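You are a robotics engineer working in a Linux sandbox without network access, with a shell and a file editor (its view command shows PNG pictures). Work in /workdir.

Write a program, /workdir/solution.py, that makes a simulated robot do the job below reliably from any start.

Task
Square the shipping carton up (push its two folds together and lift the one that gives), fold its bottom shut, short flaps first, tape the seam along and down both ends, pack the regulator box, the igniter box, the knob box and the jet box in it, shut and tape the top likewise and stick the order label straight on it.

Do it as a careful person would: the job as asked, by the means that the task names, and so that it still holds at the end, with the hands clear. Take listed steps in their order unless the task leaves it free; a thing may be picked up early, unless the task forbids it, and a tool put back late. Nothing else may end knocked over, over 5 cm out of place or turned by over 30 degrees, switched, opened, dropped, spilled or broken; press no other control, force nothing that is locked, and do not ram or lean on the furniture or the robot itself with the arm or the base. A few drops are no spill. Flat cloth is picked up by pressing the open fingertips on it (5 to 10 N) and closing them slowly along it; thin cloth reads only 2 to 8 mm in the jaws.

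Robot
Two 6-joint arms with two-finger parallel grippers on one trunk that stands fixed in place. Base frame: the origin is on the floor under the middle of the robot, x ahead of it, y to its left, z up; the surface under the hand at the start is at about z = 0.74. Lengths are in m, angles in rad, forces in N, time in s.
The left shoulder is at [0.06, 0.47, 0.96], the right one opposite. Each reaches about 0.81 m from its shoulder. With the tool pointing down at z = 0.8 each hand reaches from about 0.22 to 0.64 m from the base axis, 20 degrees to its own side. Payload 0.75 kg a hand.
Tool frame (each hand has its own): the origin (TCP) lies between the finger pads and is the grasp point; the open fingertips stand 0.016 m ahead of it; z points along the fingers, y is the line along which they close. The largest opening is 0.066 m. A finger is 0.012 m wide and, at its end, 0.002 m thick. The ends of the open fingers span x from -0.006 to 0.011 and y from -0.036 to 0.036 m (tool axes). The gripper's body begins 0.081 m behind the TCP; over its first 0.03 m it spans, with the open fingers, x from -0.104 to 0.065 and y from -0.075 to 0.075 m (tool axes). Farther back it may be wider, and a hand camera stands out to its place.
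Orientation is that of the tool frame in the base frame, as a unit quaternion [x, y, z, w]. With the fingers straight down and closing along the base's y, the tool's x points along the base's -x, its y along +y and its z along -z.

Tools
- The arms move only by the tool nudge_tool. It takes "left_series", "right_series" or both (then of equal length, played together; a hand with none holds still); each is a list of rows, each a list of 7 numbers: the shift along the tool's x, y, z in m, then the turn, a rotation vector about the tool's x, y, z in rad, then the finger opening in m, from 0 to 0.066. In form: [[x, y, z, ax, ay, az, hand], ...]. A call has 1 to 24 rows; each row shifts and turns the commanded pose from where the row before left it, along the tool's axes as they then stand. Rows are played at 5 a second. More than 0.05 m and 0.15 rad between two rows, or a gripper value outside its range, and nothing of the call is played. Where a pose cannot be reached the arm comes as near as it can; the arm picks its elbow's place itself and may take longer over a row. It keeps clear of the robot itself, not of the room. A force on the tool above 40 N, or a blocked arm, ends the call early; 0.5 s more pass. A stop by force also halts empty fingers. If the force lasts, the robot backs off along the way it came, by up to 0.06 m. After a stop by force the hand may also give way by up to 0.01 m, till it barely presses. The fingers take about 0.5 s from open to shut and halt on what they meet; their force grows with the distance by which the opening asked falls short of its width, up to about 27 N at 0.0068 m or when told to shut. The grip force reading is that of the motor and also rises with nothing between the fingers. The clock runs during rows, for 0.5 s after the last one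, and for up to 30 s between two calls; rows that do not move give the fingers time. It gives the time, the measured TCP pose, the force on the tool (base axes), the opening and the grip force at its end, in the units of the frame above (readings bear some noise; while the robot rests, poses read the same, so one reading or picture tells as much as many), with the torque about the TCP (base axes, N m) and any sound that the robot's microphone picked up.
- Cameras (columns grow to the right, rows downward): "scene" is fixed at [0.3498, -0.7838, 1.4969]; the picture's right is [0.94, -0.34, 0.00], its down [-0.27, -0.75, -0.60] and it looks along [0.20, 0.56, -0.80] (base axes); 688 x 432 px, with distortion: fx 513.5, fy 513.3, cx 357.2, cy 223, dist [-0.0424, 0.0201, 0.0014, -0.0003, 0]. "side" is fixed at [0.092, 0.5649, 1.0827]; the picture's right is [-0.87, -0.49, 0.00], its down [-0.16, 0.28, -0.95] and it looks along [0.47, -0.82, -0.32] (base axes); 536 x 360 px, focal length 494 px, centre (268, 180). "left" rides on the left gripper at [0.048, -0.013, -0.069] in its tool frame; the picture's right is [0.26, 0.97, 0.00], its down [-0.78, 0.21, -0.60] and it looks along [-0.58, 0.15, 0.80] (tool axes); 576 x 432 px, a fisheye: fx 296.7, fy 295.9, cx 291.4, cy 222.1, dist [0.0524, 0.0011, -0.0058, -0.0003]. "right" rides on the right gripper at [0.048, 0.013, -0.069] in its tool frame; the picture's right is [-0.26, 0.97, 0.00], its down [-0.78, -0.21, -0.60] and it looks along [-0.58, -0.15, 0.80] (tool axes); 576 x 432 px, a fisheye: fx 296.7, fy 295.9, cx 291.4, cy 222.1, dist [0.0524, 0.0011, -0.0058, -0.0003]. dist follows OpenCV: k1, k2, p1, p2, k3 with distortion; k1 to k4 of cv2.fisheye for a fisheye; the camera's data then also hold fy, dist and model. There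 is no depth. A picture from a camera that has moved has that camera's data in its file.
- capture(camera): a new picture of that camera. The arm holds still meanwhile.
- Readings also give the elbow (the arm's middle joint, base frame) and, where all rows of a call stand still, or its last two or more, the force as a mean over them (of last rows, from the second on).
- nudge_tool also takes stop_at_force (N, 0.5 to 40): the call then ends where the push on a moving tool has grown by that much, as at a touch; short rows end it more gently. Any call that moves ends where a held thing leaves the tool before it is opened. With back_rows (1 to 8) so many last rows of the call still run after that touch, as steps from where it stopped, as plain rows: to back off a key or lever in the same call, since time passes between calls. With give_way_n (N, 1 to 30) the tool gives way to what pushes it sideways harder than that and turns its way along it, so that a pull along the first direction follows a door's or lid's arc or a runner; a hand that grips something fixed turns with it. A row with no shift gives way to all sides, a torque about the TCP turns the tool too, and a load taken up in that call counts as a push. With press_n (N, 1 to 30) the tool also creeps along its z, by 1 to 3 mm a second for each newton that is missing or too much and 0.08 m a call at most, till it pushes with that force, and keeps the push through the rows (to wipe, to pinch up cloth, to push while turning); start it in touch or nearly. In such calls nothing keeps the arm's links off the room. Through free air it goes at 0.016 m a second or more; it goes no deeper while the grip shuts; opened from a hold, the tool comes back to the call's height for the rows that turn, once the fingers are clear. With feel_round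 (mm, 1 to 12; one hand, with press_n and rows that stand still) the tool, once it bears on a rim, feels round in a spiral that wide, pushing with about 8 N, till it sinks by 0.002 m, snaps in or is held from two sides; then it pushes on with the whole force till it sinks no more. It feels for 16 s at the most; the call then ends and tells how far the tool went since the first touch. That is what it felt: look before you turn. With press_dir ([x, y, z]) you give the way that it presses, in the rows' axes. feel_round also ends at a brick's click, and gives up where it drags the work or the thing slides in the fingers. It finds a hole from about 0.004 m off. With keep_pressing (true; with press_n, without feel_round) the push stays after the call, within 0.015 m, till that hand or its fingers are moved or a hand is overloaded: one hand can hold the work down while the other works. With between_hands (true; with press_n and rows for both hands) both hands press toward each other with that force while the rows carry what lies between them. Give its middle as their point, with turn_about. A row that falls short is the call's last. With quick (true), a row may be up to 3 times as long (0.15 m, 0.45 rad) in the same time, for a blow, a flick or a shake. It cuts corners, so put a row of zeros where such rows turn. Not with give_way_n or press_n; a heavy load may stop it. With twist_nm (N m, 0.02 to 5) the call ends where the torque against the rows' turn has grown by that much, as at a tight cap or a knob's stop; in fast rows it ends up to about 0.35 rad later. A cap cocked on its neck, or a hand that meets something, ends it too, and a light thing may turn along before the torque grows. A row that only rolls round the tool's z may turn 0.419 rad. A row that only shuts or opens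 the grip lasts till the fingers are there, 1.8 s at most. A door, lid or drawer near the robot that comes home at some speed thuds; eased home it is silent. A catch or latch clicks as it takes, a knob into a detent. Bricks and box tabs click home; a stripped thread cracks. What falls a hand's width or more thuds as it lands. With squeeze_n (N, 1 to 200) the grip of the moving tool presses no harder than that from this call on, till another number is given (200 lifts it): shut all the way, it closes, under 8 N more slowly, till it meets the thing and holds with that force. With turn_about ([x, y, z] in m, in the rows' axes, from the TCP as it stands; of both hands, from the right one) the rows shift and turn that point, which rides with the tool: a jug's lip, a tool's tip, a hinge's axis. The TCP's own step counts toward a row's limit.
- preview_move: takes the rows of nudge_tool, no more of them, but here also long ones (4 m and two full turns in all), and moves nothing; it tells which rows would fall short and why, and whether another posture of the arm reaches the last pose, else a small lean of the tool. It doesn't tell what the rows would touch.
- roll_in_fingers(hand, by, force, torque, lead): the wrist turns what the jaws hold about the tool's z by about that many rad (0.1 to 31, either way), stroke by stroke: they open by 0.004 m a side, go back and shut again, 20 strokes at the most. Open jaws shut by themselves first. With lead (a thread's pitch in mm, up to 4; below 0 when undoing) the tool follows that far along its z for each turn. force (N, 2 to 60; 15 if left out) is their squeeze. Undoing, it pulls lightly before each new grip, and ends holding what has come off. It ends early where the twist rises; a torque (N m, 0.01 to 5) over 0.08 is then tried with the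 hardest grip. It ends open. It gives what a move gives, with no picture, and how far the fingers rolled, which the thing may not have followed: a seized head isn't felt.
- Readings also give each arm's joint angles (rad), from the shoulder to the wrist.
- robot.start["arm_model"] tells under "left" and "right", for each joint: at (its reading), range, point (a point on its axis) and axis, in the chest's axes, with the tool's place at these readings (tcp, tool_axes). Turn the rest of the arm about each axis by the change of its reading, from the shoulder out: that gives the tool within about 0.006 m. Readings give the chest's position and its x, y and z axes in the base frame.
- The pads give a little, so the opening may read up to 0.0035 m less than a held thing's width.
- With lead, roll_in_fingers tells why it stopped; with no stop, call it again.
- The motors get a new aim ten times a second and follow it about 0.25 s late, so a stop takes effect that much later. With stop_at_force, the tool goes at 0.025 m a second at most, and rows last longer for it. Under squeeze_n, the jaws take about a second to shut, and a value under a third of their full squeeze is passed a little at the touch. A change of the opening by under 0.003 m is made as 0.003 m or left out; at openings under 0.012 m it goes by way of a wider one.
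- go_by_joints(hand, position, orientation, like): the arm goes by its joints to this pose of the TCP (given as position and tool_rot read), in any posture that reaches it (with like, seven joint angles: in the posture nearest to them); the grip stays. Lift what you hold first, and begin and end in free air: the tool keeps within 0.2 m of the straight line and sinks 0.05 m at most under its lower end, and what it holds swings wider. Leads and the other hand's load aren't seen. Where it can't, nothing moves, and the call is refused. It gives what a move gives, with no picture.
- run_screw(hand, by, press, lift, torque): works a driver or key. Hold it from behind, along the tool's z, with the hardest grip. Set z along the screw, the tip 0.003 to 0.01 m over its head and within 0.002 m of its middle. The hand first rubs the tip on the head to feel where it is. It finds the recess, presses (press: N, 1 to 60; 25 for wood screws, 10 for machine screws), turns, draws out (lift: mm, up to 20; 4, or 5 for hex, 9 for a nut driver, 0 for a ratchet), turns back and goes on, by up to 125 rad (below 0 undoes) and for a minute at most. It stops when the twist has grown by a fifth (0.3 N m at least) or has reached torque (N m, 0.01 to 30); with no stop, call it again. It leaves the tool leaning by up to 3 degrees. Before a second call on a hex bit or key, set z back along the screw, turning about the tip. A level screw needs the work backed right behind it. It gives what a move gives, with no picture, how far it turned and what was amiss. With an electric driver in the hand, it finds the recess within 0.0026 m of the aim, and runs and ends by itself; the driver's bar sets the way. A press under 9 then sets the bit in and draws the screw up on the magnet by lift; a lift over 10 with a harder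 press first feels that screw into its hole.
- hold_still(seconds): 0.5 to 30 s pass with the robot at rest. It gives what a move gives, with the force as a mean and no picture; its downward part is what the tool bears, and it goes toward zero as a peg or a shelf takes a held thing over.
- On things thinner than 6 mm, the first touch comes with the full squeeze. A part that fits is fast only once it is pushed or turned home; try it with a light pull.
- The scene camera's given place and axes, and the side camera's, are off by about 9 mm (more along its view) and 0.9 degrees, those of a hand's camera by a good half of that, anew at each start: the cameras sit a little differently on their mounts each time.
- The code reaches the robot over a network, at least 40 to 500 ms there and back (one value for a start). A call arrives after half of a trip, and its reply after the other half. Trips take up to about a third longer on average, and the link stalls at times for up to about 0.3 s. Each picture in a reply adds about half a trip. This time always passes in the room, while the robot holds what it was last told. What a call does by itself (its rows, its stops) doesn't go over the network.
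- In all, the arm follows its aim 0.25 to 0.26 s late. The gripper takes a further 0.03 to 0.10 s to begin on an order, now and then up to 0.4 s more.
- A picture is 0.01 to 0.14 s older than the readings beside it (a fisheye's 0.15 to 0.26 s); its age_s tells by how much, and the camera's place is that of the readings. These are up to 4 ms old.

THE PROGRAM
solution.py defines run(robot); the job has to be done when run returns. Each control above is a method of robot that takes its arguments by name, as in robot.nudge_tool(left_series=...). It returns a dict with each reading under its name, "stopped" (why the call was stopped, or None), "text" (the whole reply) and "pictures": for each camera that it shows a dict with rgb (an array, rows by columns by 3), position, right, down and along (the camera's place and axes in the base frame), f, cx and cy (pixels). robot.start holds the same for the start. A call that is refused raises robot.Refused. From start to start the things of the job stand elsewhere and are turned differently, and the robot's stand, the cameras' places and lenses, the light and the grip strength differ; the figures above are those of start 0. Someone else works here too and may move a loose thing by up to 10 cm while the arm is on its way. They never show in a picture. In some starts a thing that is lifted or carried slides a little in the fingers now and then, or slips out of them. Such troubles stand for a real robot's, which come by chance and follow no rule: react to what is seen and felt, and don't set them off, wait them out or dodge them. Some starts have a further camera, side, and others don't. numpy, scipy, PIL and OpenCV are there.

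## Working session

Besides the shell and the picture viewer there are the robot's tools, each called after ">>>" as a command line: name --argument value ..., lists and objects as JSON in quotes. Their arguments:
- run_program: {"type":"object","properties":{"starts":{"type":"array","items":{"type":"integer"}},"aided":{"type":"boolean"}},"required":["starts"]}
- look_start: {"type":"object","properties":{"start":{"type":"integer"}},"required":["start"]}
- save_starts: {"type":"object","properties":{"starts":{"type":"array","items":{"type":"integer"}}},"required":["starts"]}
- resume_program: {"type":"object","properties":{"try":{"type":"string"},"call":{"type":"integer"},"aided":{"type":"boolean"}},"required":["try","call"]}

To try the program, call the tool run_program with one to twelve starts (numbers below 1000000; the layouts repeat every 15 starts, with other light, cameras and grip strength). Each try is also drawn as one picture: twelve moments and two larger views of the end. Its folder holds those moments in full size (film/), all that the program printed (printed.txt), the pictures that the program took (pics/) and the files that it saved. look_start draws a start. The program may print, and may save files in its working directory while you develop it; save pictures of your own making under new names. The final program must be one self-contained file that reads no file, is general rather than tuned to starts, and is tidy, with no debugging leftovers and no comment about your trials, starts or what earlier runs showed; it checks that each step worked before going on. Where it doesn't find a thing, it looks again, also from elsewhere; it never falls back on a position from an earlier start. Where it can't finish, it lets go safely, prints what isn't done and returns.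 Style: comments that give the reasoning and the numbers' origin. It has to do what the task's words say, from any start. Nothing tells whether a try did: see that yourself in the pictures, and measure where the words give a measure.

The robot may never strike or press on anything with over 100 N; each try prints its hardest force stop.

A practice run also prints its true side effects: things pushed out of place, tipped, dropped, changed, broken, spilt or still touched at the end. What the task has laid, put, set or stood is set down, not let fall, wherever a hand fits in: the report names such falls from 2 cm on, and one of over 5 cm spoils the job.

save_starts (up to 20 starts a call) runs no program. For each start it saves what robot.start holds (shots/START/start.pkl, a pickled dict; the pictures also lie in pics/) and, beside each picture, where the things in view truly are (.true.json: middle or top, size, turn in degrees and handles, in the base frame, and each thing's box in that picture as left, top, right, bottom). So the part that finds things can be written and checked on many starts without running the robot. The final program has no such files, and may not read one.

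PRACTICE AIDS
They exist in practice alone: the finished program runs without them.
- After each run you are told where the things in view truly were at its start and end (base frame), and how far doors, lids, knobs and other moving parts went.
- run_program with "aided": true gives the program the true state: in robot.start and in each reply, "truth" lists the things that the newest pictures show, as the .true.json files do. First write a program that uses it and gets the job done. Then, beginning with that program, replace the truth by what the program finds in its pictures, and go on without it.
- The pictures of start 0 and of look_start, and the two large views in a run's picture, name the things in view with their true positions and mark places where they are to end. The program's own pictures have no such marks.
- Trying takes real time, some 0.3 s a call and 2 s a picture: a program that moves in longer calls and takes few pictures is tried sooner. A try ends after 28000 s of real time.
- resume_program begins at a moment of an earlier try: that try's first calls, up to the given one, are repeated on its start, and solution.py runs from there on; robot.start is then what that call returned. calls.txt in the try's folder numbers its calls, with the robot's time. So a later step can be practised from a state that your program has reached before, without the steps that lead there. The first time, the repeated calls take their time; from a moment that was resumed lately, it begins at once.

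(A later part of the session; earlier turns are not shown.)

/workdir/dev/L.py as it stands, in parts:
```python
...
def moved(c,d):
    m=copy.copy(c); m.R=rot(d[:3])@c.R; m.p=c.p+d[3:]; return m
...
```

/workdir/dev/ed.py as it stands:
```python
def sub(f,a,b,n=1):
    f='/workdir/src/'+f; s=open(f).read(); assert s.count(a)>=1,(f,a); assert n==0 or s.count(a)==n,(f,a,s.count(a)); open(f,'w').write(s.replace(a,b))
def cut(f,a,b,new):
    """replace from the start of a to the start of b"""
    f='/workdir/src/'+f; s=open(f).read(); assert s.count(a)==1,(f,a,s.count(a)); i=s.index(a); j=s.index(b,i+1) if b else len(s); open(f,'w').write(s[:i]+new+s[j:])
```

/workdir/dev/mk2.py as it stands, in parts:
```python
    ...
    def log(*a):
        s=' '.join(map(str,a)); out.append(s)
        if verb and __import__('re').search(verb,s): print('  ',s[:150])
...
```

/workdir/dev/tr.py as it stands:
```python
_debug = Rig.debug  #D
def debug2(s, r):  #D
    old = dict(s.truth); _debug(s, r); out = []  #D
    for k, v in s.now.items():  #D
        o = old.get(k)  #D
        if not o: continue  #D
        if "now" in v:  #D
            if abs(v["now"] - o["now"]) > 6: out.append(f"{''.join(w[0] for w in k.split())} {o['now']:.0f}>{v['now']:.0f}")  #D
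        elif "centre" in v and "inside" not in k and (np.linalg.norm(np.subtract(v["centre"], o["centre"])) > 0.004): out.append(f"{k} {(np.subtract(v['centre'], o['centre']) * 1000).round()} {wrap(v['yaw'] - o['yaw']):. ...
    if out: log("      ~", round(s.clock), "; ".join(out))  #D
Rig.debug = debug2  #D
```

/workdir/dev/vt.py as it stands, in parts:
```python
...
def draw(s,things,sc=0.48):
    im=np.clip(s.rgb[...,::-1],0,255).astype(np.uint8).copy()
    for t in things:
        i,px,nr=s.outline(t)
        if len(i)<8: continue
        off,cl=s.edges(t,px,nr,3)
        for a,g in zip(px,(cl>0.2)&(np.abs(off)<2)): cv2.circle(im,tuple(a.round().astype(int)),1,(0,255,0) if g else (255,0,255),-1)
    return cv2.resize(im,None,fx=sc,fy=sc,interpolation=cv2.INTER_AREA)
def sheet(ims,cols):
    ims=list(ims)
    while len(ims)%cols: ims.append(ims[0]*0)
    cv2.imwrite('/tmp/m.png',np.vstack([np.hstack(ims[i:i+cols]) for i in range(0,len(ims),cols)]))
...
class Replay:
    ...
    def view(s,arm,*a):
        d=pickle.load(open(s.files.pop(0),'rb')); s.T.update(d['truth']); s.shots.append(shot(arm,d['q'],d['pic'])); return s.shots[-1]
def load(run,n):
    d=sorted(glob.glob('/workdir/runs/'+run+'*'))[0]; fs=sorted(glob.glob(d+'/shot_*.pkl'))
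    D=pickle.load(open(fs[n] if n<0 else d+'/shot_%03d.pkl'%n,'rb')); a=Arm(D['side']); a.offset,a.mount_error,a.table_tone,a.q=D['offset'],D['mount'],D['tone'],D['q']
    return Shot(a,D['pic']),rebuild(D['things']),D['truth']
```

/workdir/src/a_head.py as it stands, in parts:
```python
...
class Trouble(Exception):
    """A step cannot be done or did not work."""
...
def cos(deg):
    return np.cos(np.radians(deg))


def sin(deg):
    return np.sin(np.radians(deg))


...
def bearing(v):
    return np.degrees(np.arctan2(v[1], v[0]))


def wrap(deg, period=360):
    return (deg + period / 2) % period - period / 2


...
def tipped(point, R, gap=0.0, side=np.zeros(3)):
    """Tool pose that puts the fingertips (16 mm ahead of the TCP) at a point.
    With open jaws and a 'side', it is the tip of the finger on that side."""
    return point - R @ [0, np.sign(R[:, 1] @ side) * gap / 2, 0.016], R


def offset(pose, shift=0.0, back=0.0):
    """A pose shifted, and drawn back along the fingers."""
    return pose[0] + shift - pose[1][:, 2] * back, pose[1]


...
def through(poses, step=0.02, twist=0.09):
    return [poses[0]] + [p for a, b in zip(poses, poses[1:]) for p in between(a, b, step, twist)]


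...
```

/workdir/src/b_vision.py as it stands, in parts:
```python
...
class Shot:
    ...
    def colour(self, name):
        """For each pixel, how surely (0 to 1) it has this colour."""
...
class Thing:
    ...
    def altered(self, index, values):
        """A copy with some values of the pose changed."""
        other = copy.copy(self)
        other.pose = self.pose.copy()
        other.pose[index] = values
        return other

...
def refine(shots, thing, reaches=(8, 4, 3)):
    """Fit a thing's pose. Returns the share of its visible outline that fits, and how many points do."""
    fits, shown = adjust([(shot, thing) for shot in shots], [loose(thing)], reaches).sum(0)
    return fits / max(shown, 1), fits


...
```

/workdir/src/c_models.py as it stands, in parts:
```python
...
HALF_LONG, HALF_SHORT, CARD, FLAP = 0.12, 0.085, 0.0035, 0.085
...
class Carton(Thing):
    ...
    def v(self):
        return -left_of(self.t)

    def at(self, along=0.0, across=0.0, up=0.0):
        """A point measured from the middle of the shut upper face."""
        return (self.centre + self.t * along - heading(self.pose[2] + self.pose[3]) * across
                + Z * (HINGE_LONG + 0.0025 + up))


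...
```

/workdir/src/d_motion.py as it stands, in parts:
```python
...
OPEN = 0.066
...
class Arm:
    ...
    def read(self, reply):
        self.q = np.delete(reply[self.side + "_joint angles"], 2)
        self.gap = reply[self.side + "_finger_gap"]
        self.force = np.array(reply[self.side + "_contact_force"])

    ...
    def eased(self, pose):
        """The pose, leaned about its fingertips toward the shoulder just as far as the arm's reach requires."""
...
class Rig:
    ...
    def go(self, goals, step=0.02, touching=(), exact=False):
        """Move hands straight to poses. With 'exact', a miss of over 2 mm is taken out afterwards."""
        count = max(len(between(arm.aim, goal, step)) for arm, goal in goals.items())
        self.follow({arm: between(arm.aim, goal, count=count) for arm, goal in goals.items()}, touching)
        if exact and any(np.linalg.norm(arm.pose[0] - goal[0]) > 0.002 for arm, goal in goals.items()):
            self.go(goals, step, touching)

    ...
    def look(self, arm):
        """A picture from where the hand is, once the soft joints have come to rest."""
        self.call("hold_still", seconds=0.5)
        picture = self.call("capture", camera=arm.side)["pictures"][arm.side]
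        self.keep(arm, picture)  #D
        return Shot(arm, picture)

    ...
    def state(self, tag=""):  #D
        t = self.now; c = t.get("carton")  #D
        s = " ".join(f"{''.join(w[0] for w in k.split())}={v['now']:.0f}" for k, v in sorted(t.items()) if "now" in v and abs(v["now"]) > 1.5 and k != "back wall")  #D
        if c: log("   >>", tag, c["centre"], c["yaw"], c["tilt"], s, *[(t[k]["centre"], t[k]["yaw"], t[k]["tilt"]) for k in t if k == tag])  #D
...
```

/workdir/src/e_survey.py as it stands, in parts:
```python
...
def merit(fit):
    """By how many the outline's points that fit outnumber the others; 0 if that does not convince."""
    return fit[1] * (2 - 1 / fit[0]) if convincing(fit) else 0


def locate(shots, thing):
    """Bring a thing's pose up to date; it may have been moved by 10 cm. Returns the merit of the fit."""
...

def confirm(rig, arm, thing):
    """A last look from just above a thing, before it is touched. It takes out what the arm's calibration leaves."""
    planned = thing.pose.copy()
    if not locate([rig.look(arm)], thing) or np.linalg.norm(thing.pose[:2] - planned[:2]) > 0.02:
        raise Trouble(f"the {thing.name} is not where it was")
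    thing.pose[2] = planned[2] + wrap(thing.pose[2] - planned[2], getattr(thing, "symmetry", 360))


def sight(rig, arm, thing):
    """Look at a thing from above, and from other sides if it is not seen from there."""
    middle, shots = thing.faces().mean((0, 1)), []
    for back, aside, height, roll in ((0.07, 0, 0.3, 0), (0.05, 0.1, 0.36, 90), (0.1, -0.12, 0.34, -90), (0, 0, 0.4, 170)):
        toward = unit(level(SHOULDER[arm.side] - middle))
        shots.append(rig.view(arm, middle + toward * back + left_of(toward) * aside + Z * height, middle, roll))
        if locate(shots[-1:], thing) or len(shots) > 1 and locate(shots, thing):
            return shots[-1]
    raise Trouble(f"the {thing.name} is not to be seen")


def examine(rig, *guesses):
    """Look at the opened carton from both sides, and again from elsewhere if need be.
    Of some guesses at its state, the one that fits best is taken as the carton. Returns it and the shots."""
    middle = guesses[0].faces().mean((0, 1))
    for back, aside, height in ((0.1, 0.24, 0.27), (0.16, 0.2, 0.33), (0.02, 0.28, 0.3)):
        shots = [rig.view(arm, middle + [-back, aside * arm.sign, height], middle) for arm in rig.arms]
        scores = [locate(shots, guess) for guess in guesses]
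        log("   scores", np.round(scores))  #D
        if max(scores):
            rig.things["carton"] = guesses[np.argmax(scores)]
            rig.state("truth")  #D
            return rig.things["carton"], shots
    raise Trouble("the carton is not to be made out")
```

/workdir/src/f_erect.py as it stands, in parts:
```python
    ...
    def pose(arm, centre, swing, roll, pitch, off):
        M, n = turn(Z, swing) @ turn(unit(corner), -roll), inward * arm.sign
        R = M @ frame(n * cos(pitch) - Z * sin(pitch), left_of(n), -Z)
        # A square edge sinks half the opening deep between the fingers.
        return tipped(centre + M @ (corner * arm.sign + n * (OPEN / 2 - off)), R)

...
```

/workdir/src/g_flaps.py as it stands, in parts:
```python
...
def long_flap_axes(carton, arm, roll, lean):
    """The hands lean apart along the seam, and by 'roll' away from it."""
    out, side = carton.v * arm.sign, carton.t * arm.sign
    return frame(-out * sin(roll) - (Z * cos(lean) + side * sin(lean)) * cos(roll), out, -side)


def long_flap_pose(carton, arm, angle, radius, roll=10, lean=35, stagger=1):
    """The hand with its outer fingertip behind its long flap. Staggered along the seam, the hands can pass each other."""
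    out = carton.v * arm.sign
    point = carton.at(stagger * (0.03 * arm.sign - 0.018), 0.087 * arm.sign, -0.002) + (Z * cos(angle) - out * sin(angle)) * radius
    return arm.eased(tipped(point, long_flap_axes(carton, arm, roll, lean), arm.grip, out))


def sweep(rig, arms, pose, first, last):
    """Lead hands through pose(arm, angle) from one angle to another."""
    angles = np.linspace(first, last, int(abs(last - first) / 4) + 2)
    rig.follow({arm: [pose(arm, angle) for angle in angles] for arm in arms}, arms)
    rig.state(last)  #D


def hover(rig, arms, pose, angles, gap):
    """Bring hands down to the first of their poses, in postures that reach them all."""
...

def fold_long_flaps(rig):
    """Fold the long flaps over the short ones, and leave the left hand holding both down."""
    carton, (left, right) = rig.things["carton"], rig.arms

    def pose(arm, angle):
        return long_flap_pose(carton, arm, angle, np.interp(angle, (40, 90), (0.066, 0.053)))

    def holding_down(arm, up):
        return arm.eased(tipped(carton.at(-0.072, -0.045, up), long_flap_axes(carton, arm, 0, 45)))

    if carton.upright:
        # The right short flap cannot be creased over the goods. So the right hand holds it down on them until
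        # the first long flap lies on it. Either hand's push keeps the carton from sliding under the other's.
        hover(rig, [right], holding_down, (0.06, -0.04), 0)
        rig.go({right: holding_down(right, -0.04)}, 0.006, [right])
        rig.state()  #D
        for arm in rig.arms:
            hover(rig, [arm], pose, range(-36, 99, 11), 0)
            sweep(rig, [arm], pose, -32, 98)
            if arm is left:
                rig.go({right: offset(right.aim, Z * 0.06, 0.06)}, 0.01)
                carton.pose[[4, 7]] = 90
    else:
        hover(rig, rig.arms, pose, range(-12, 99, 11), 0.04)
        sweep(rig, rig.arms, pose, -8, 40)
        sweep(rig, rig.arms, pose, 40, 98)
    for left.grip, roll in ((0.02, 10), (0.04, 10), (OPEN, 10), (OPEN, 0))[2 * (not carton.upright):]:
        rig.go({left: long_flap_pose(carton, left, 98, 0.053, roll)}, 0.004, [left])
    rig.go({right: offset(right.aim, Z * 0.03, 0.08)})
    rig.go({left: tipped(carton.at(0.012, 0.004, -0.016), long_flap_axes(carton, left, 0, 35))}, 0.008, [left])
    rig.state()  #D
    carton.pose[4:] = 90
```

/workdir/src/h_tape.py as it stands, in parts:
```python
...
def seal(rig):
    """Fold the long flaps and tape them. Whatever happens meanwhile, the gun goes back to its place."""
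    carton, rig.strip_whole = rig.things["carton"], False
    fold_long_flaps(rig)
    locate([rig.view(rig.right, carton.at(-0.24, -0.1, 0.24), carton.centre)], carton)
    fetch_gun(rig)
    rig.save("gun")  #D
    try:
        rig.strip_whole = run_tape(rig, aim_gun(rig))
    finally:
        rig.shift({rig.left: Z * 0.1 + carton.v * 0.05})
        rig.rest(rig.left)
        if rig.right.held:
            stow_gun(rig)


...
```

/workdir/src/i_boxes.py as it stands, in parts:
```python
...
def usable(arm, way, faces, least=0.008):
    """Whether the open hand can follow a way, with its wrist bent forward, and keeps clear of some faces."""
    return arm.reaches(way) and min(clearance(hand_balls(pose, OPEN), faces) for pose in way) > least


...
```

```bash
cd /workdir; cat > /tmp/t.py <<'E'
exec(open('/workdir/dev/vt.py').read())
import time
def flaps(shots, carton):
    for index in np.flatnonzero(carton.pose[4:] < 45) + 4:
        options = [carton.altered(index, carton.pose[index] + d) for d in (0, -15, -30, -45, 15, 30, 45)]
        m = [merit(refine(shots, o, (6, 3))) for o in options]
        print('    ', index, np.round(m), [round(o.pose[index]) for o in options])
        carton = options[np.argmax(m)]
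    return carton
for n in (44,50,56,62,76,79,82):
    try:
        a,t,T=load('096',n); b,_,T2=load('096',n+1); T={**T,**T2}
    except Exception as e: print(n,e); continue
    if a.arm.side!='left' or b.arm.side!='right': print(n,'skip'); continue
    c=t['carton']; t0=time.time(); m=locate([a,b],c); print(n,m,c.pose.round(2),{k:round(v['now']) for k,v in T.items() if 'top flap' in k})
    c=flaps([a,b],c); print('  ->',c.pose.round(2),time.time()-t0)
E
dev/lg 'shot|STEP' | head -0; RUN=096 dev/lg 'shot|STEP' 24 | tr '\n' ';'; python3 /tmp/t.py
```

```text
STEP 6 shut and tape the;shot 33 right [0.16 0.52;shot 34 right [0.04 0.35;shot 35 right [-0.07 0.1;shot 36 left [1.1 0.6 1.;shot 37 left [1.1 0.6 1.;shot 38 left [1.1 0.6 1.;shot 39 left [0.8 0.12 1;shot 40 right [0.38 -0.1;shot 41 left [1.38 0.19 ;shot 42 right [0.19 0.72;STEP 7 turn the carton o;shot 43 left [0.86 0.25 ;shot 44 right [0.2 -0.13;STEP 8 place it for pack;shot 45 left [0.72 0.01 ;shot 46 right [0.52 -0.1;STEP 9 open its top wide;shot 47 left [0.71 0.01 ;shot 48 right [0.53 -0.0;STEP 10 pack the regulat;shot 49 left [0.18 0.22 ;shot 50 left [0.71 0.02 ;shot 51 right [0.54 -0.0;shot 52 left [0.94 0.67 ;STEP 11 pack the igniter;shot 53 left [-0.04 0.26;shot 54 left [0.72 0.01 ;shot 55 right [0.53 -0.0;shot 56 left [0.94 0.65 ;STEP 12 pack the knob bo;shot 57 left [0.66 0.39 ;shot 58 left [0.72 0.02 ;shot 59 right [0.53 -0.0;shot 60 left [0.97 0.5 1;STEP 13 pack the jet box;shot 61 left [0.63 0.77 ;shot 62 left [0.79 0.08 ;shot 63 right [0.44 -0.1;shot 64 left [0.97 0.5 1;shot 65 left [0.61 0.26 ;shot 66 left [0.64 0.76 ;shot 67 left [0.78 0.08 ;shot 68 right [0.44 -0.1;shot 69 left [0.97 0.5 1;shot 70 left [0.61 0.26 ;shot 71 left [0.63 0.77 ;shot 72 left [0.78 0.08 ;shot 73 right [0.45 -0.1;shot 74 left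 [0.97 0.52 ;shot 75 left [0.6 0.25 1;shot 76 left [0.72 0.16 ;shot 77 left [0.78 0.07 ;shot 78 right [0.44 -0.1;shot 79 left [0.97 0.51 ;STEP 14 place it for tap;shot 80 left [0.83 0.13 ;shot 81 right [0.34 -0.1;STEP 15 fold the short t;shot 82 left [0.82 0.12 ;shot 83 right [0.35 -0.1;STEP 16 shut and tape th;shot 84 right [0.18 0.74;shot 85 right [0.03 0.34;shot 86 right [-0.05 0.1;shot 87 left [1.12 0.73 ;shot 88 left [0.67 0.07 ;shot 89 right [0.51 -0.0;shot 90 left [1.44 0.37 ;44 skip
50 149.00000000000003 [  0.39  -0.03 140.09  92.66 -24.9    0.65 -23.69   2.23] {'left top flap': 0, 'front top flap': -25, 'back top flap': -24, 'right top flap': 0}
     4 [148. 118.  77.  68. 113.  87.  92.] [-25, -37, -52, -69, -11, 4, 20]
     5 [146. 103. 119.  76. 122. 134. 141.] [0, -14, -29, -45, 15, 30, 45]
     6 [142.  96.   0.   0.  82.  82.  77.] [-24, -33, -50, -69, -15, 6, 22]
     7 [150.  94.  91. 125. 106. 128. 136.] [2, -13, -28, -43, 17, 31, 47]
  -> [  0.39  -0.03 140.07  92.87 -24.99   0.38 -23.87   2.29] 1.220167875289917
56 skip
62 119.0 [  0.39  -0.06 143.15  93.1  -21.65  -0.09 -23.24   1.18] {'left top flap': -2, 'front top flap': -51, 'back top flap': -24, 'right top flap': 0}
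     4 [114. 123. 169. 110. 109. 135. 115.] [-23, -38, -52, -62, -8, 6, 23]
     5 [168. 104. 114.  68. 157. 151. 147.] [0, -15, -29, -48, 15, 30, 45]
     6 [172. 103.  64.   0.  99. 104. 102.] [-23, -33, -47, -69, -15, 7, 22]
     7 [169.  96.  93. 117. 106. 118. 131.] [2, -13, -28, -45, 16, 30, 47]
  -> [  0.39  -0.06 143.18  93.13 -51.6   -0.32 -23.43   1.51] 1.1301217079162598
76 skip
79 skip
82 115.00000000000003 [  0.38  -0.08 141.4   93.3  -20.85  87.2  -23.35  54.85] {'right top flap': 56, 'back top flap': -23, 'front top flap': -51, 'left top flap': 90}
     4 [113. 122. 171. 107.  84.  97.  68.] [-21, -35, -52, -62, -6, 6, 24]
     6 [170. 101.  68.   0. 128.   0.   0.] [-24, -34, -49, -68, -16, 4, 22]
  -> [  0.38  -0.08 141.14  93.55 -51.58  87.6  -23.55  56.8 ] 0.8276686668395996Exception ignored on flushing sys.stdout:
BrokenPipeError: [Errno 32] Broken pipe
```

```bash
cd /workdir; cat > /tmp/t.py <<'E'
exec(open('/workdir/dev/vt.py').read())
a,t,T=load('096',61); b=t['jet box']; print(refine([a],b),b.pose)
im=draw(a,[b],1)[40:170,220:360]; c=(a.colour('yellow')*255).astype(np.uint8)[40:170,220:360]; p=(a.colour('paper')*255).astype(np.uint8)[40:170,220:360]
sheet([cv2.resize(x,None,fx=2.5,fy=2.5) for x in (im,np.dstack([c]*3),np.dstack([p]*3))],3)
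for x in range(325,345,2): print(x,a.tone[105,x].round(2),end='; ')
E
python3 /tmp/t.py
```

```text
(np.float64(0.5294117647058824), np.int64(27)) [ 0.402  0.195 60.593]
325 [-0.04 -0.15  0.08]; 327 [-0.02 -0.12  0.06]; 329 [-0.   -0.07  0.03]; 331 [ 0.03  0.02 -0.02]; 333 [ 0.06  0.12 -0.1 ]; 335 [ 0.05  0.07 -0.12]; 337 [ 0.02  0.01 -0.1 ]; 339 [ 0.02 -0.01 -0.11]; 341 [ 0.01 -0.   -0.11]; 343 [ 0.02 -0.   -0.1 ]; 
```

View /tmp/m.png

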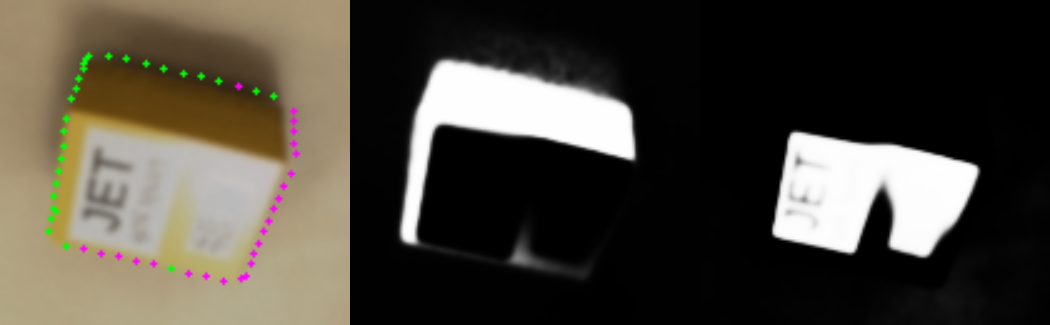

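```bash
cd /workdir; cat > /tmp/e.py <<'E'
exec(open('/workdir/dev/ed.py').read())
sub('i_boxes.py','for pose in way) > least','for pose in through(way, 0.025)) > least')
cut('e_survey.py','def confirm(','def sight(','''def confirm(rig, arm, thing):
    """A last look from just above a thing, before it is touched. It takes out what the arm's calibration leaves.
    From this near, glare may hide half of an outline; the other half does if the thing has not moved."""
    planned, shots = thing.pose.copy(), [rig.look(arm)]
    limit = 0.02 if locate(shots, thing) else 0.006 * (np.array(refine(shots, thing)) > (0.4, 18)).all()
    if np.linalg.norm(thing.pose[:2] - planned[:2]) >= limit:
        raise Trouble(f"the {thing.name} is not where it was")
    thing.pose[2] = planned[2] + wrap(thing.pose[2] - planned[2], getattr(thing, "symmetry", 360))


''')
sub('e_survey.py','''def examine(rig, *guesses):''','''def refit_long_flaps(shots, carton):
    """A long flap may have been bent farther than a fit can follow, so other angles are tried for each."""
    for index in (4, 6):
        options = [carton] + [carton.altered(index, angle) for angle in range(-60, 61, 15)]
        merits = [merit(refine(shots, option, (6, 3))) * (1.1 if option is carton else 1) for option in options]
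        carton = options[np.argmax(merits)]
    return carton


def examine(rig, *guesses):''')
sub('e_survey.py','''            rig.things["carton"] = guesses[np.argmax(scores)]
''','''            carton = guesses[np.argmax(scores)]
            rig.things["carton"] = refit_long_flaps(shots, carton) if isinstance(carton, Carton) else carton
            log("   flaps", rig.things["carton"].pose[3:].round())  #D
''')
cut('g_flaps.py','def fold_long_flaps(',None,'''def fold_long_flaps(rig):
    """Fold the long flaps over the short ones, and leave the left hand holding both down."""
    carton, (left, right) = rig.things["carton"], rig.arms
    # The fingertips come down just outside the flaps' edges, and to 24 mm below them.
    folds = {arm: min(carton.pose[5 - arm.sign], 0) for arm in rig.arms}
    starts = {arm: np.array([FLAP * cos(fold) - 0.022, FLAP * sin(fold) - 0.013]) for arm, fold in folds.items()}
    first = min(map(bearing, starts.values()))

    def pose(arm, angle):
        start = bearing(starts[arm])
        radius = np.interp(angle, (start, 0, 40, 90), (np.linalg.norm(starts[arm]), 0.066, 0.066, 0.053))
        return long_flap_pose(carton, arm, max(angle, start), radius)

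    def holding_down(arm, up):
        return arm.eased(tipped(carton.at(-0.072, -0.045, up), long_flap_axes(carton, arm, 0, 45)))

    if carton.upright:
        # The right short flap cannot be creased over the goods. So the right hand holds it down on them until
        # the first long flap lies on it. Either hand's push keeps the carton from sliding under the other's.
        hover(rig, [right], holding_down, (0.06, -0.04), 0)
        rig.go({right: holding_down(right, -0.04)}, 0.006, [right])
        rig.state()  #D
        for arm in rig.arms:
            hover(rig, [arm], pose, np.linspace(first, 98, 12), 0)
            sweep(rig, [arm], pose, first + 4, 98)
            if arm is left:
                rig.go({right: offset(right.aim, Z * 0.06, 0.06)}, 0.01)
                carton.pose[[4, 7]] = 90
    else:
        hover(rig, rig.arms, pose, np.linspace(first, 98, 12), 0.04)
        sweep(rig, rig.arms, pose, first + 4, 40)
        sweep(rig, rig.arms, pose, 40, 98)
    for left.grip, roll in ((0.02, 10), (0.04, 10), (OPEN, 10), (OPEN, 0))[2 * (not carton.upright):]:
        rig.go({left: long_flap_pose(carton, left, 98, 0.053, roll)}, 0.004, [left])
    rig.go({right: offset(right.aim, Z * 0.03, 0.08)})
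    rig.go({left: tipped(carton.at(0.012, 0.004, -0.016), long_flap_axes(carton, left, 0, 35))}, 0.008, [left])
    rig.state()  #D
    carton.pose[4:] = 90
''')
sub('h_tape.py','''    locate([rig.view(rig.right, carton.at(-0.24, -0.1, 0.24), carton.centre)], carton)
''','''    before = carton.centre
    if (not locate([rig.view(rig.right, carton.at(-0.24, -0.1, 0.24), carton.centre)], carton)
            or np.linalg.norm(carton.centre - before) > 0.025):
        raise Trouble("the carton has slid from under the hand")
''')
E
python3 /tmp/e.py; cat dev/tr.py dev/gs.py > dev/all.py; dev/cfg None 99 dev/all.py; time python3 dev/mk2.py 'range(15)' 17 'Gave|Mishap|TROUBLE' 2>&1 | tail -20
```

```text
layout 0 clock 1364 cpu 16 tight: []
layout 1 clock 1343 cpu 26 tight: []
layout 2 clock 1320 cpu 11 tight: []
layout 3 clock 1331 cpu 18 tight: []
layout 4 clock 1257 cpu 9 tight: []
layout 5 clock 1390 cpu 17 tight: []
layout 6 clock 1300 cpu 13 tight: []
layout 7 clock 1318 cpu 15 tight: []
layout 8 clock 1258 cpu 9 tight: []
layout 9 clock 1285 cpu 27 tight: []
layout 10 clock 1325 cpu 20 tight: []
layout 11 clock 1474 cpu 28 tight: []
layout 12 clock 1292 cpu 12 tight: []
layout 13 clock 1302 cpu 21 tight: ['-0.003']
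layout 14 clock 1302 cpu 24 tight: []
real	4m25.089s
user	4m14.833s
sys	0m6.706s
```

>>> run_program --starts '[2,4,6,8]' --aided true

```text
start 2: the program ran to its end; ended at 664 s after 305 calls; force stops 0; side effects: none; picture: runs/098_start2/film.png
truly, at the start (base frame, m): regulator box middle [0.328, 0.07, 0.759], turned 77.0 degrees; shipping carton inside top [0.409, -0.184, 0.828], turned -90.0 degrees; igniter box middle [0.388, 0.163, 0.755], turned 3.0 degrees; knob box middle [0.499, -0.021, 0.759], turned -141.0 degrees; jet box middle [0.477, 0.196, 0.753], turned -156.0 degrees; order label middle [0.574, 0.092, 0.815], turned -90.0 degrees; shipping carton left bottom flap middle [0.364, -0.148, 0.749], turned to 0.0 degrees (shut 90.0, open 0.0); shipping carton front bottom flap middle [0.36, -0.184, 0.742], turned to 0.0 degrees (shut 90.0, open 0.0); shipping carton left wall middle [0.454, -0.148, 0.749], turned to 2.0 degrees (shut 90.0, open 0.0); shipping carton back bottom flap middle [0.36, -0.353, 0.752], turned to 0.0 degrees (shut 90.0, open 0.0); shipping carton back wall middle [0.454, -0.353, 0.752], turned to 178.0 degrees (shut 90.0, open 0.0); shipping carton right bottom flap middle [0.364, -0.389, 0.745], turned to -0.0 degrees (shut 90.0, open 0.0); shipping carton left top flap middle [0.544, -0.148, 0.749], turned to 0.0 degrees (shut 90.0, open 0.0); shipping carton front top flap middle [0.548, -0.184, 0.742], turned to 0.0 degrees (shut 90.0, open 0.0); shipping carton right wall middle [0.454, -0.389, 0.745], turned to 2.0 degrees (shut 90.0, open 0.0); shipping carton back top flap middle [0.548, -0.353, 0.752], turned to 0.0 degrees (shut 90.0, open 0.0)
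truly, at the end (base frame, m): shipping carton middle [0.335, -0.133, 0.876], turned -47.0 degrees; regulator box middle [0.305, 0.182, 0.759], turned -180.0 degrees; shipping carton inside top [0.398, -0.073, 0.921], turned -47.0 degrees; igniter box middle [0.395, 0.18, 0.755], turned -179.0 degrees; knob box middle [0.558, 0.198, 0.759], turned -179.0 degrees; jet box middle [0.477, 0.196, 0.753], turned -156.0 degrees; order label middle [0.574, 0.092, 0.815], turned -90.0 degrees; rack post middle [0.489, 0.443, 0.806], turned -90.0 degrees; rack post middle [0.489, 0.393, 0.806], turned -90.0 degrees; shipping carton front bottom flap middle [0.334, -0.133, 0.97], turned to -1.5 degrees (shut 90.0, open 0.0); brass thumb nut middle [0.36, 0.443, 0.761], turned -90.0 degrees; brass thumb nut middle [0.416, 0.443, 0.761], turned -90.0 degrees; brass thumb nut middle [0.304, 0.443, 0.761], turned -90.0 degrees
truly, parts that move: shipping carton left bottom flap turns from 90 (shut) to 0 (open) degrees: 0 at the start, 0 to 162.5 on the way, 96.1 at the end; shipping carton front bottom flap turns from 90 (shut) to 0 (open) degrees: 0 at the start, -2.6 to 1.3 on the way, -1.5 at the end; shipping carton left wall turns from 90 (shut) to 0 (open) degrees: 2 at the start, 2 to 135 on the way, 89.6 at the end; shipping carton back bottom flap turns from 90 (shut) to 0 (open) degrees: 0 at the start, -1.8 to 6 on the way, 0.2 at the end; shipping carton back wall turns from 90 (shut) to 0 (open) degrees: 178 at the start, 45 to 178 on the way, 90.4 at the end; shipping carton right bottom flap turns from 90 (shut) to 0 (open) degrees: -0 at the start, -0 to 162.7 on the way, 94.8 at the end; shipping carton left top flap turns from 90 (shut) to 0 (open) degrees: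 0 at the start, 0 to 0 on the way, -0 at the end; shipping carton front top flap turns from 90 (shut) to 0 (open) degrees: 0 at the start, 0 to 1.8 on the way, 1.1 at the end
again: fold the short bottom flaps
again: fold the short bottom flaps
again: fold the short bottom flaps
again: fold the short bottom flaps
again: fold the short bottom flaps
Gave up: it did not work in 5 attempts. Not done: fold the short bottom flaps; shut and tape the bottom; turn the carton over; place it for packing; open its top wide; pack the regulator box; pack the igniter box; pack the knob box; pack the jet box; place it for taping again; fold the short top flaps; shut and tape the top; stick the label on

start 4: the program ran to its end; ended at 1749 s after 739 calls; force stops 0; side effects: none; picture: runs/098_start4/film.png
truly, at the start (base frame, m): shipping carton middle [0.504, -0.134, 0.742], turned -90.0 degrees; regulator box middle [0.425, 0.059, 0.759], turned 41.0 degrees; shipping carton inside top [0.459, -0.134, 0.828], turned -90.0 degrees; igniter box middle [0.354, 0.223, 0.755], turned -17.0 degrees; knob box middle [0.532, 0.149, 0.759], turned 177.0 degrees; jet box middle [0.513, 0.256, 0.753], turned 31.0 degrees; order label middle [0.624, 0.142, 0.815], turned -90.0 degrees; shipping carton left bottom flap middle [0.414, -0.098, 0.749], turned to 0.0 degrees (shut 90.0, open 0.0); shipping carton front bottom flap middle [0.41, -0.134, 0.742], turned to 0.0 degrees (shut 90.0, open 0.0); shipping carton left wall middle [0.504, -0.098, 0.749], turned to 2.0 degrees (shut 90.0, open 0.0); shipping carton back bottom flap middle [0.41, -0.303, 0.752], turned to 0.0 degrees (shut 90.0, open 0.0); shipping carton right bottom flap middle [0.414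, -0.339, 0.745], turned to -0.0 degrees (shut 90.0, open 0.0); shipping carton back wall middle [0.504, -0.303, 0.752], turned to 178.0 degrees (shut 90.0, open 0.0); shipping carton left top flap middle [0.594, -0.098, 0.749], turned to 0.0 degrees (shut 90.0, open 0.0); shipping carton front top flap middle [0.598, -0.134, 0.742], turned to 0.0 degrees (shut 90.0, open 0.0); shipping carton right wall middle [0.504, -0.339, 0.745], turned to 2.0 degrees (shut 90.0, open 0.0)
truly, at the end (base frame, m): shipping carton middle [0.446, 0.005, 0.792], turned -45.0 degrees; regulator box middle [0.425, -0.101, 0.766], turned -135.0 degrees; shipping carton inside top [0.384, -0.057, 0.748], turned -45.0 degrees; igniter box middle [0.428, -0.099, 0.8], turned 45.0 degrees; knob box middle [0.373, -0.05, 0.764], turned 135.0 degrees; jet box middle [0.378, -0.053, 0.796], turned -44.0 degrees; order label middle [0.416, -0.023, 0.845], turned -135.0 degrees; rack post middle [0.539, 0.493, 0.806], turned -90.0 degrees; brass thumb nut middle [0.354, 0.493, 0.761], turned -90.0 degrees; brass thumb nut middle [0.41, 0.493, 0.761], turned -90.0 degrees; rack post middle [0.539, 0.443, 0.806], turned -90.0 degrees; brass thumb nut middle [0.466, 0.493, 0.761], turned -90.0 degrees
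truly, parts that move: shipping carton left bottom flap turns from 90 (shut) to 0 (open) degrees: 0 at the start, 0 to 161.4 on the way, 89.7 at the end; shipping carton front bottom flap turns from 90 (shut) to 0 (open) degrees: 0 at the start, -2.3 to 90.6 on the way, 90 at the end; shipping carton left wall turns from 90 (shut) to 0 (open) degrees: 2 at the start, 2 to 135 on the way, 87.8 at the end; shipping carton back bottom flap turns from 90 (shut) to 0 (open) degrees: 0 at the start, -1.9 to 90.6 on the way, 90 at the end; shipping carton right bottom flap turns from 90 (shut) to 0 (open) degrees: -0 at the start, -0 to 168.8 on the way, 89.7 at the end; shipping carton back wall turns from 90 (shut) to 0 (open) degrees: 178 at the start, 45 to 178 on the way, 92.2 at the end; shipping carton left top flap turns from 90 (shut) to 0 (open) degrees: 0 at the start, 0 to 159.5 on the way, 90 at the end; shipping carton front top flap turns from 90 (shut) to 0 (open) degrees: 0 at the start, -54 to 90.3 on the way, 90.3 at the end
again: fold the short bottom flaps
again: fold the short bottom flaps
again: shut and tape the bottom
again: fold the short top flaps
again: fold the short top flaps

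start 6: the program ran to its end; ended at 1512 s after 623 calls; force stops 0; side effects: none; picture: runs/098_start6/film.png
truly, at the start (base frame, m): shipping carton middle [0.428, -0.135, 0.742], turned -68.0 degrees; regulator box middle [0.438, 0.262, 0.759], turned -101.0 degrees; shipping carton inside top [0.387, -0.152, 0.828], turned -68.0 degrees; igniter box middle [0.347, 0.1, 0.755], turned 65.0 degrees; knob box middle [0.448, 0.065, 0.759], turned -110.0 degrees; jet box middle [0.336, 0.271, 0.753], turned -14.0 degrees; order label middle [0.603, 0.1, 0.815], turned -96.0 degrees; shipping carton left bottom flap middle [0.331, -0.137, 0.749], turned to 0.0 degrees (shut 90.0, open 0.0); shipping carton front bottom flap middle [0.341, -0.171, 0.742], turned to 0.0 degrees (shut 90.0, open 0.0); shipping carton left wall middle [0.415, -0.103, 0.749], turned to 2.0 degrees (shut 90.0, open 0.0); label feeder middle [0.629, 0.097, 0.777], turned -96.0 degrees; shipping carton left top flap middle [0.498, -0.069, 0.749], turned to 0.0 degrees (shut 90.0, open 0.0); shipping carton front top flap middle [0.515, -0.1, 0.742], turned to 0.0 degrees (shut 90.0, open 0.0); rack post middle [0.489, 0.443, 0.806], turned -90.0 degrees; shipping carton back bottom flap middle [0.405, -0.328, 0.752], turned to 0.0 degrees (shut 90.0, open 0.0); shipping carton back wall middle [0.492, -0.293, 0.752], turned to 178.0 degrees (shut 90.0, open 0.0)
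truly, at the end (base frame, m): shipping carton middle [0.364, -0.158, 0.876], turned -36.0 degrees; regulator box middle [0.438, 0.262, 0.759], turned -101.0 degrees; shipping carton inside top [0.415, -0.088, 0.921], turned -36.0 degrees; igniter box middle [0.357, 0.185, 0.755], turned 90.0 degrees; knob box middle [0.504, 0.137, 0.759], turned -60.0 degrees; jet box middle [0.336, 0.271, 0.753], turned -14.0 degrees; order label middle [0.603, 0.1, 0.815], turned -96.0 degrees; rack post middle [0.489, 0.443, 0.806], turned -90.0 degrees
truly, parts that move: shipping carton left bottom flap turns from 90 (shut) to 0 (open) degrees: 0 at the start, 0 to 156.6 on the way, 90.6 at the end; shipping carton front bottom flap turns from 90 (shut) to 0 (open) degrees: 0 at the start, -2.5 to 90.4 on the way, 89.7 at the end; shipping carton left wall turns from 90 (shut) to 0 (open) degrees: 2 at the start, 2 to 135 on the way, 87.7 at the end; shipping carton left top flap turns from 90 (shut) to 0 (open) degrees: 0 at the start, 0 to 0 on the way, -0 at the end; shipping carton front top flap turns from 90 (shut) to 0 (open) degrees: 0 at the start, -2.8 to 2.1 on the way, 1.6 at the end; shipping carton back bottom flap turns from 90 (shut) to 0 (open) degrees: 0 at the start, -2.1 to 90.4 on the way, 90.3 at the end; shipping carton back wall turns from 90 (shut) to 0 (open) degrees: 178 at the start, 45 to 178 on the way, 92.3 at the end; shipping carton back top flap turns from 90 (shut) to 0 (open) degrees: 0 at the start, -0.5 to 4.3 on the way, -0 at the end
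Mishap in 'make room': stopped in row 11 (left hand): the held thing left the tool; the commanded pose is now the measured one
again: make room
again: shut and tape the bottom
again: shut and tape the bottom
again: shut and tape the bottom
again: shut and tape the bottom
again: shut and tape the bottom
Gave up: it did not work in 5 attempts. Not done: shut and tape the bottom; turn the carton over; place it for packing; open its top wide; pack the regulator box; pack the igniter box; pack the knob box; pack the jet box; place it for taping again; fold the short top flaps; shut and tape the top; stick the label on

start 8: the program ran to its end; ended at 1393 s after 612 calls; force stops 0; side effects: none; picture: runs/098_start8/film.png
truly, at the start (base frame, m): shipping carton middle [0.439, -0.166, 0.742], turned -84.0 degrees; regulator box middle [0.401, 0.112, 0.759], turned -75.0 degrees; shipping carton inside top [0.395, -0.171, 0.828], turned -84.0 degrees; igniter box middle [0.501, 0.209, 0.755], turned 177.0 degrees; knob box middle [0.501, 0.091, 0.759], turned -97.0 degrees; jet box middle [0.434, 0.291, 0.753], turned -87.0 degrees; order label middle [0.668, 0.168, 0.815], turned -108.0 degrees; shipping carton left wall middle [0.436, -0.132, 0.749], turned to 2.0 degrees (shut 90.0, open 0.0); shipping carton left bottom flap middle [0.346, -0.14, 0.749], turned to 0.0 degrees (shut 90.0, open 0.0); shipping carton front bottom flap middle [0.346, -0.176, 0.742], turned to 0.0 degrees (shut 90.0, open 0.0); shipping carton left top flap middle [0.525, -0.123, 0.749], turned to 0.0 degrees (shut 90.0, open 0.0); shipping carton back wall middle [0.456, -0.336, 0.752], turned to 178.0 degrees (shut 90.0, open 0.0); shipping carton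 front top flap middle [0.532, -0.157, 0.742], turned to 0.0 degrees (shut 90.0, open 0.0); shipping carton back bottom flap middle [0.363, -0.345, 0.752], turned to 0.0 degrees (shut 90.0, open 0.0); shipping carton right wall middle [0.459, -0.371, 0.745], turned to 2.0 degrees (shut 90.0, open 0.0); shipping carton right bottom flap middle [0.37, -0.379, 0.745], turned to -0.0 degrees (shut 90.0, open 0.0)
truly, at the end (base frame, m): shipping carton middle [0.463, 0.0, 0.792], turned -43.0 degrees; regulator box middle [0.451, -0.107, 0.766], turned 48.0 degrees; shipping carton inside top [0.404, -0.063, 0.748], turned -43.0 degrees; igniter box middle [0.452, -0.108, 0.8], turned -134.0 degrees; knob box middle [0.396, -0.056, 0.764], turned -43.0 degrees; jet box middle [0.399, -0.061, 0.796], turned -44.0 degrees; order label middle [0.435, -0.03, 0.845], turned -133.0 degrees; rack post middle [0.539, 0.493, 0.806], turned -90.0 degrees; brass thumb nut middle [0.354, 0.493, 0.761], turned -90.0 degrees; brass thumb nut middle [0.41, 0.493, 0.761], turned -90.0 degrees; rack post middle [0.539, 0.443, 0.806], turned -90.0 degrees; brass thumb nut middle [0.466, 0.493, 0.761], turned -90.0 degrees
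truly, parts that move: shipping carton left wall turns from 90 (shut) to 0 (open) degrees: 2 at the start, 2 to 135 on the way, 87.9 at the end; shipping carton left bottom flap turns from 90 (shut) to 0 (open) degrees: 0 at the start, 0 to 163.5 on the way, 89.7 at the end; shipping carton front bottom flap turns from 90 (shut) to 0 (open) degrees: 0 at the start, -2.6 to 90.4 on the way, 90 at the end; shipping carton left top flap turns from 90 (shut) to 0 (open) degrees: 0 at the start, 0 to 158.8 on the way, 90.3 at the end; shipping carton back wall turns from 90 (shut) to 0 (open) degrees: 178 at the start, 45 to 178 on the way, 92.1 at the end; shipping carton front top flap turns from 90 (shut) to 0 (open) degrees: 0 at the start, -54.9 to 90.3 on the way, 90.3 at the end; shipping carton back bottom flap turns from 90 (shut) to 0 (open) degrees: 0 at the start, -0.4 to 90.4 on the way, 90 at the end; shipping carton right wall turns from 90 (shut) to 0 (open) degrees: 2 at the start, 2 to 135 on the way, 87.9 at the end
again: fold the short bottom flaps
again: fold the short bottom flaps
```

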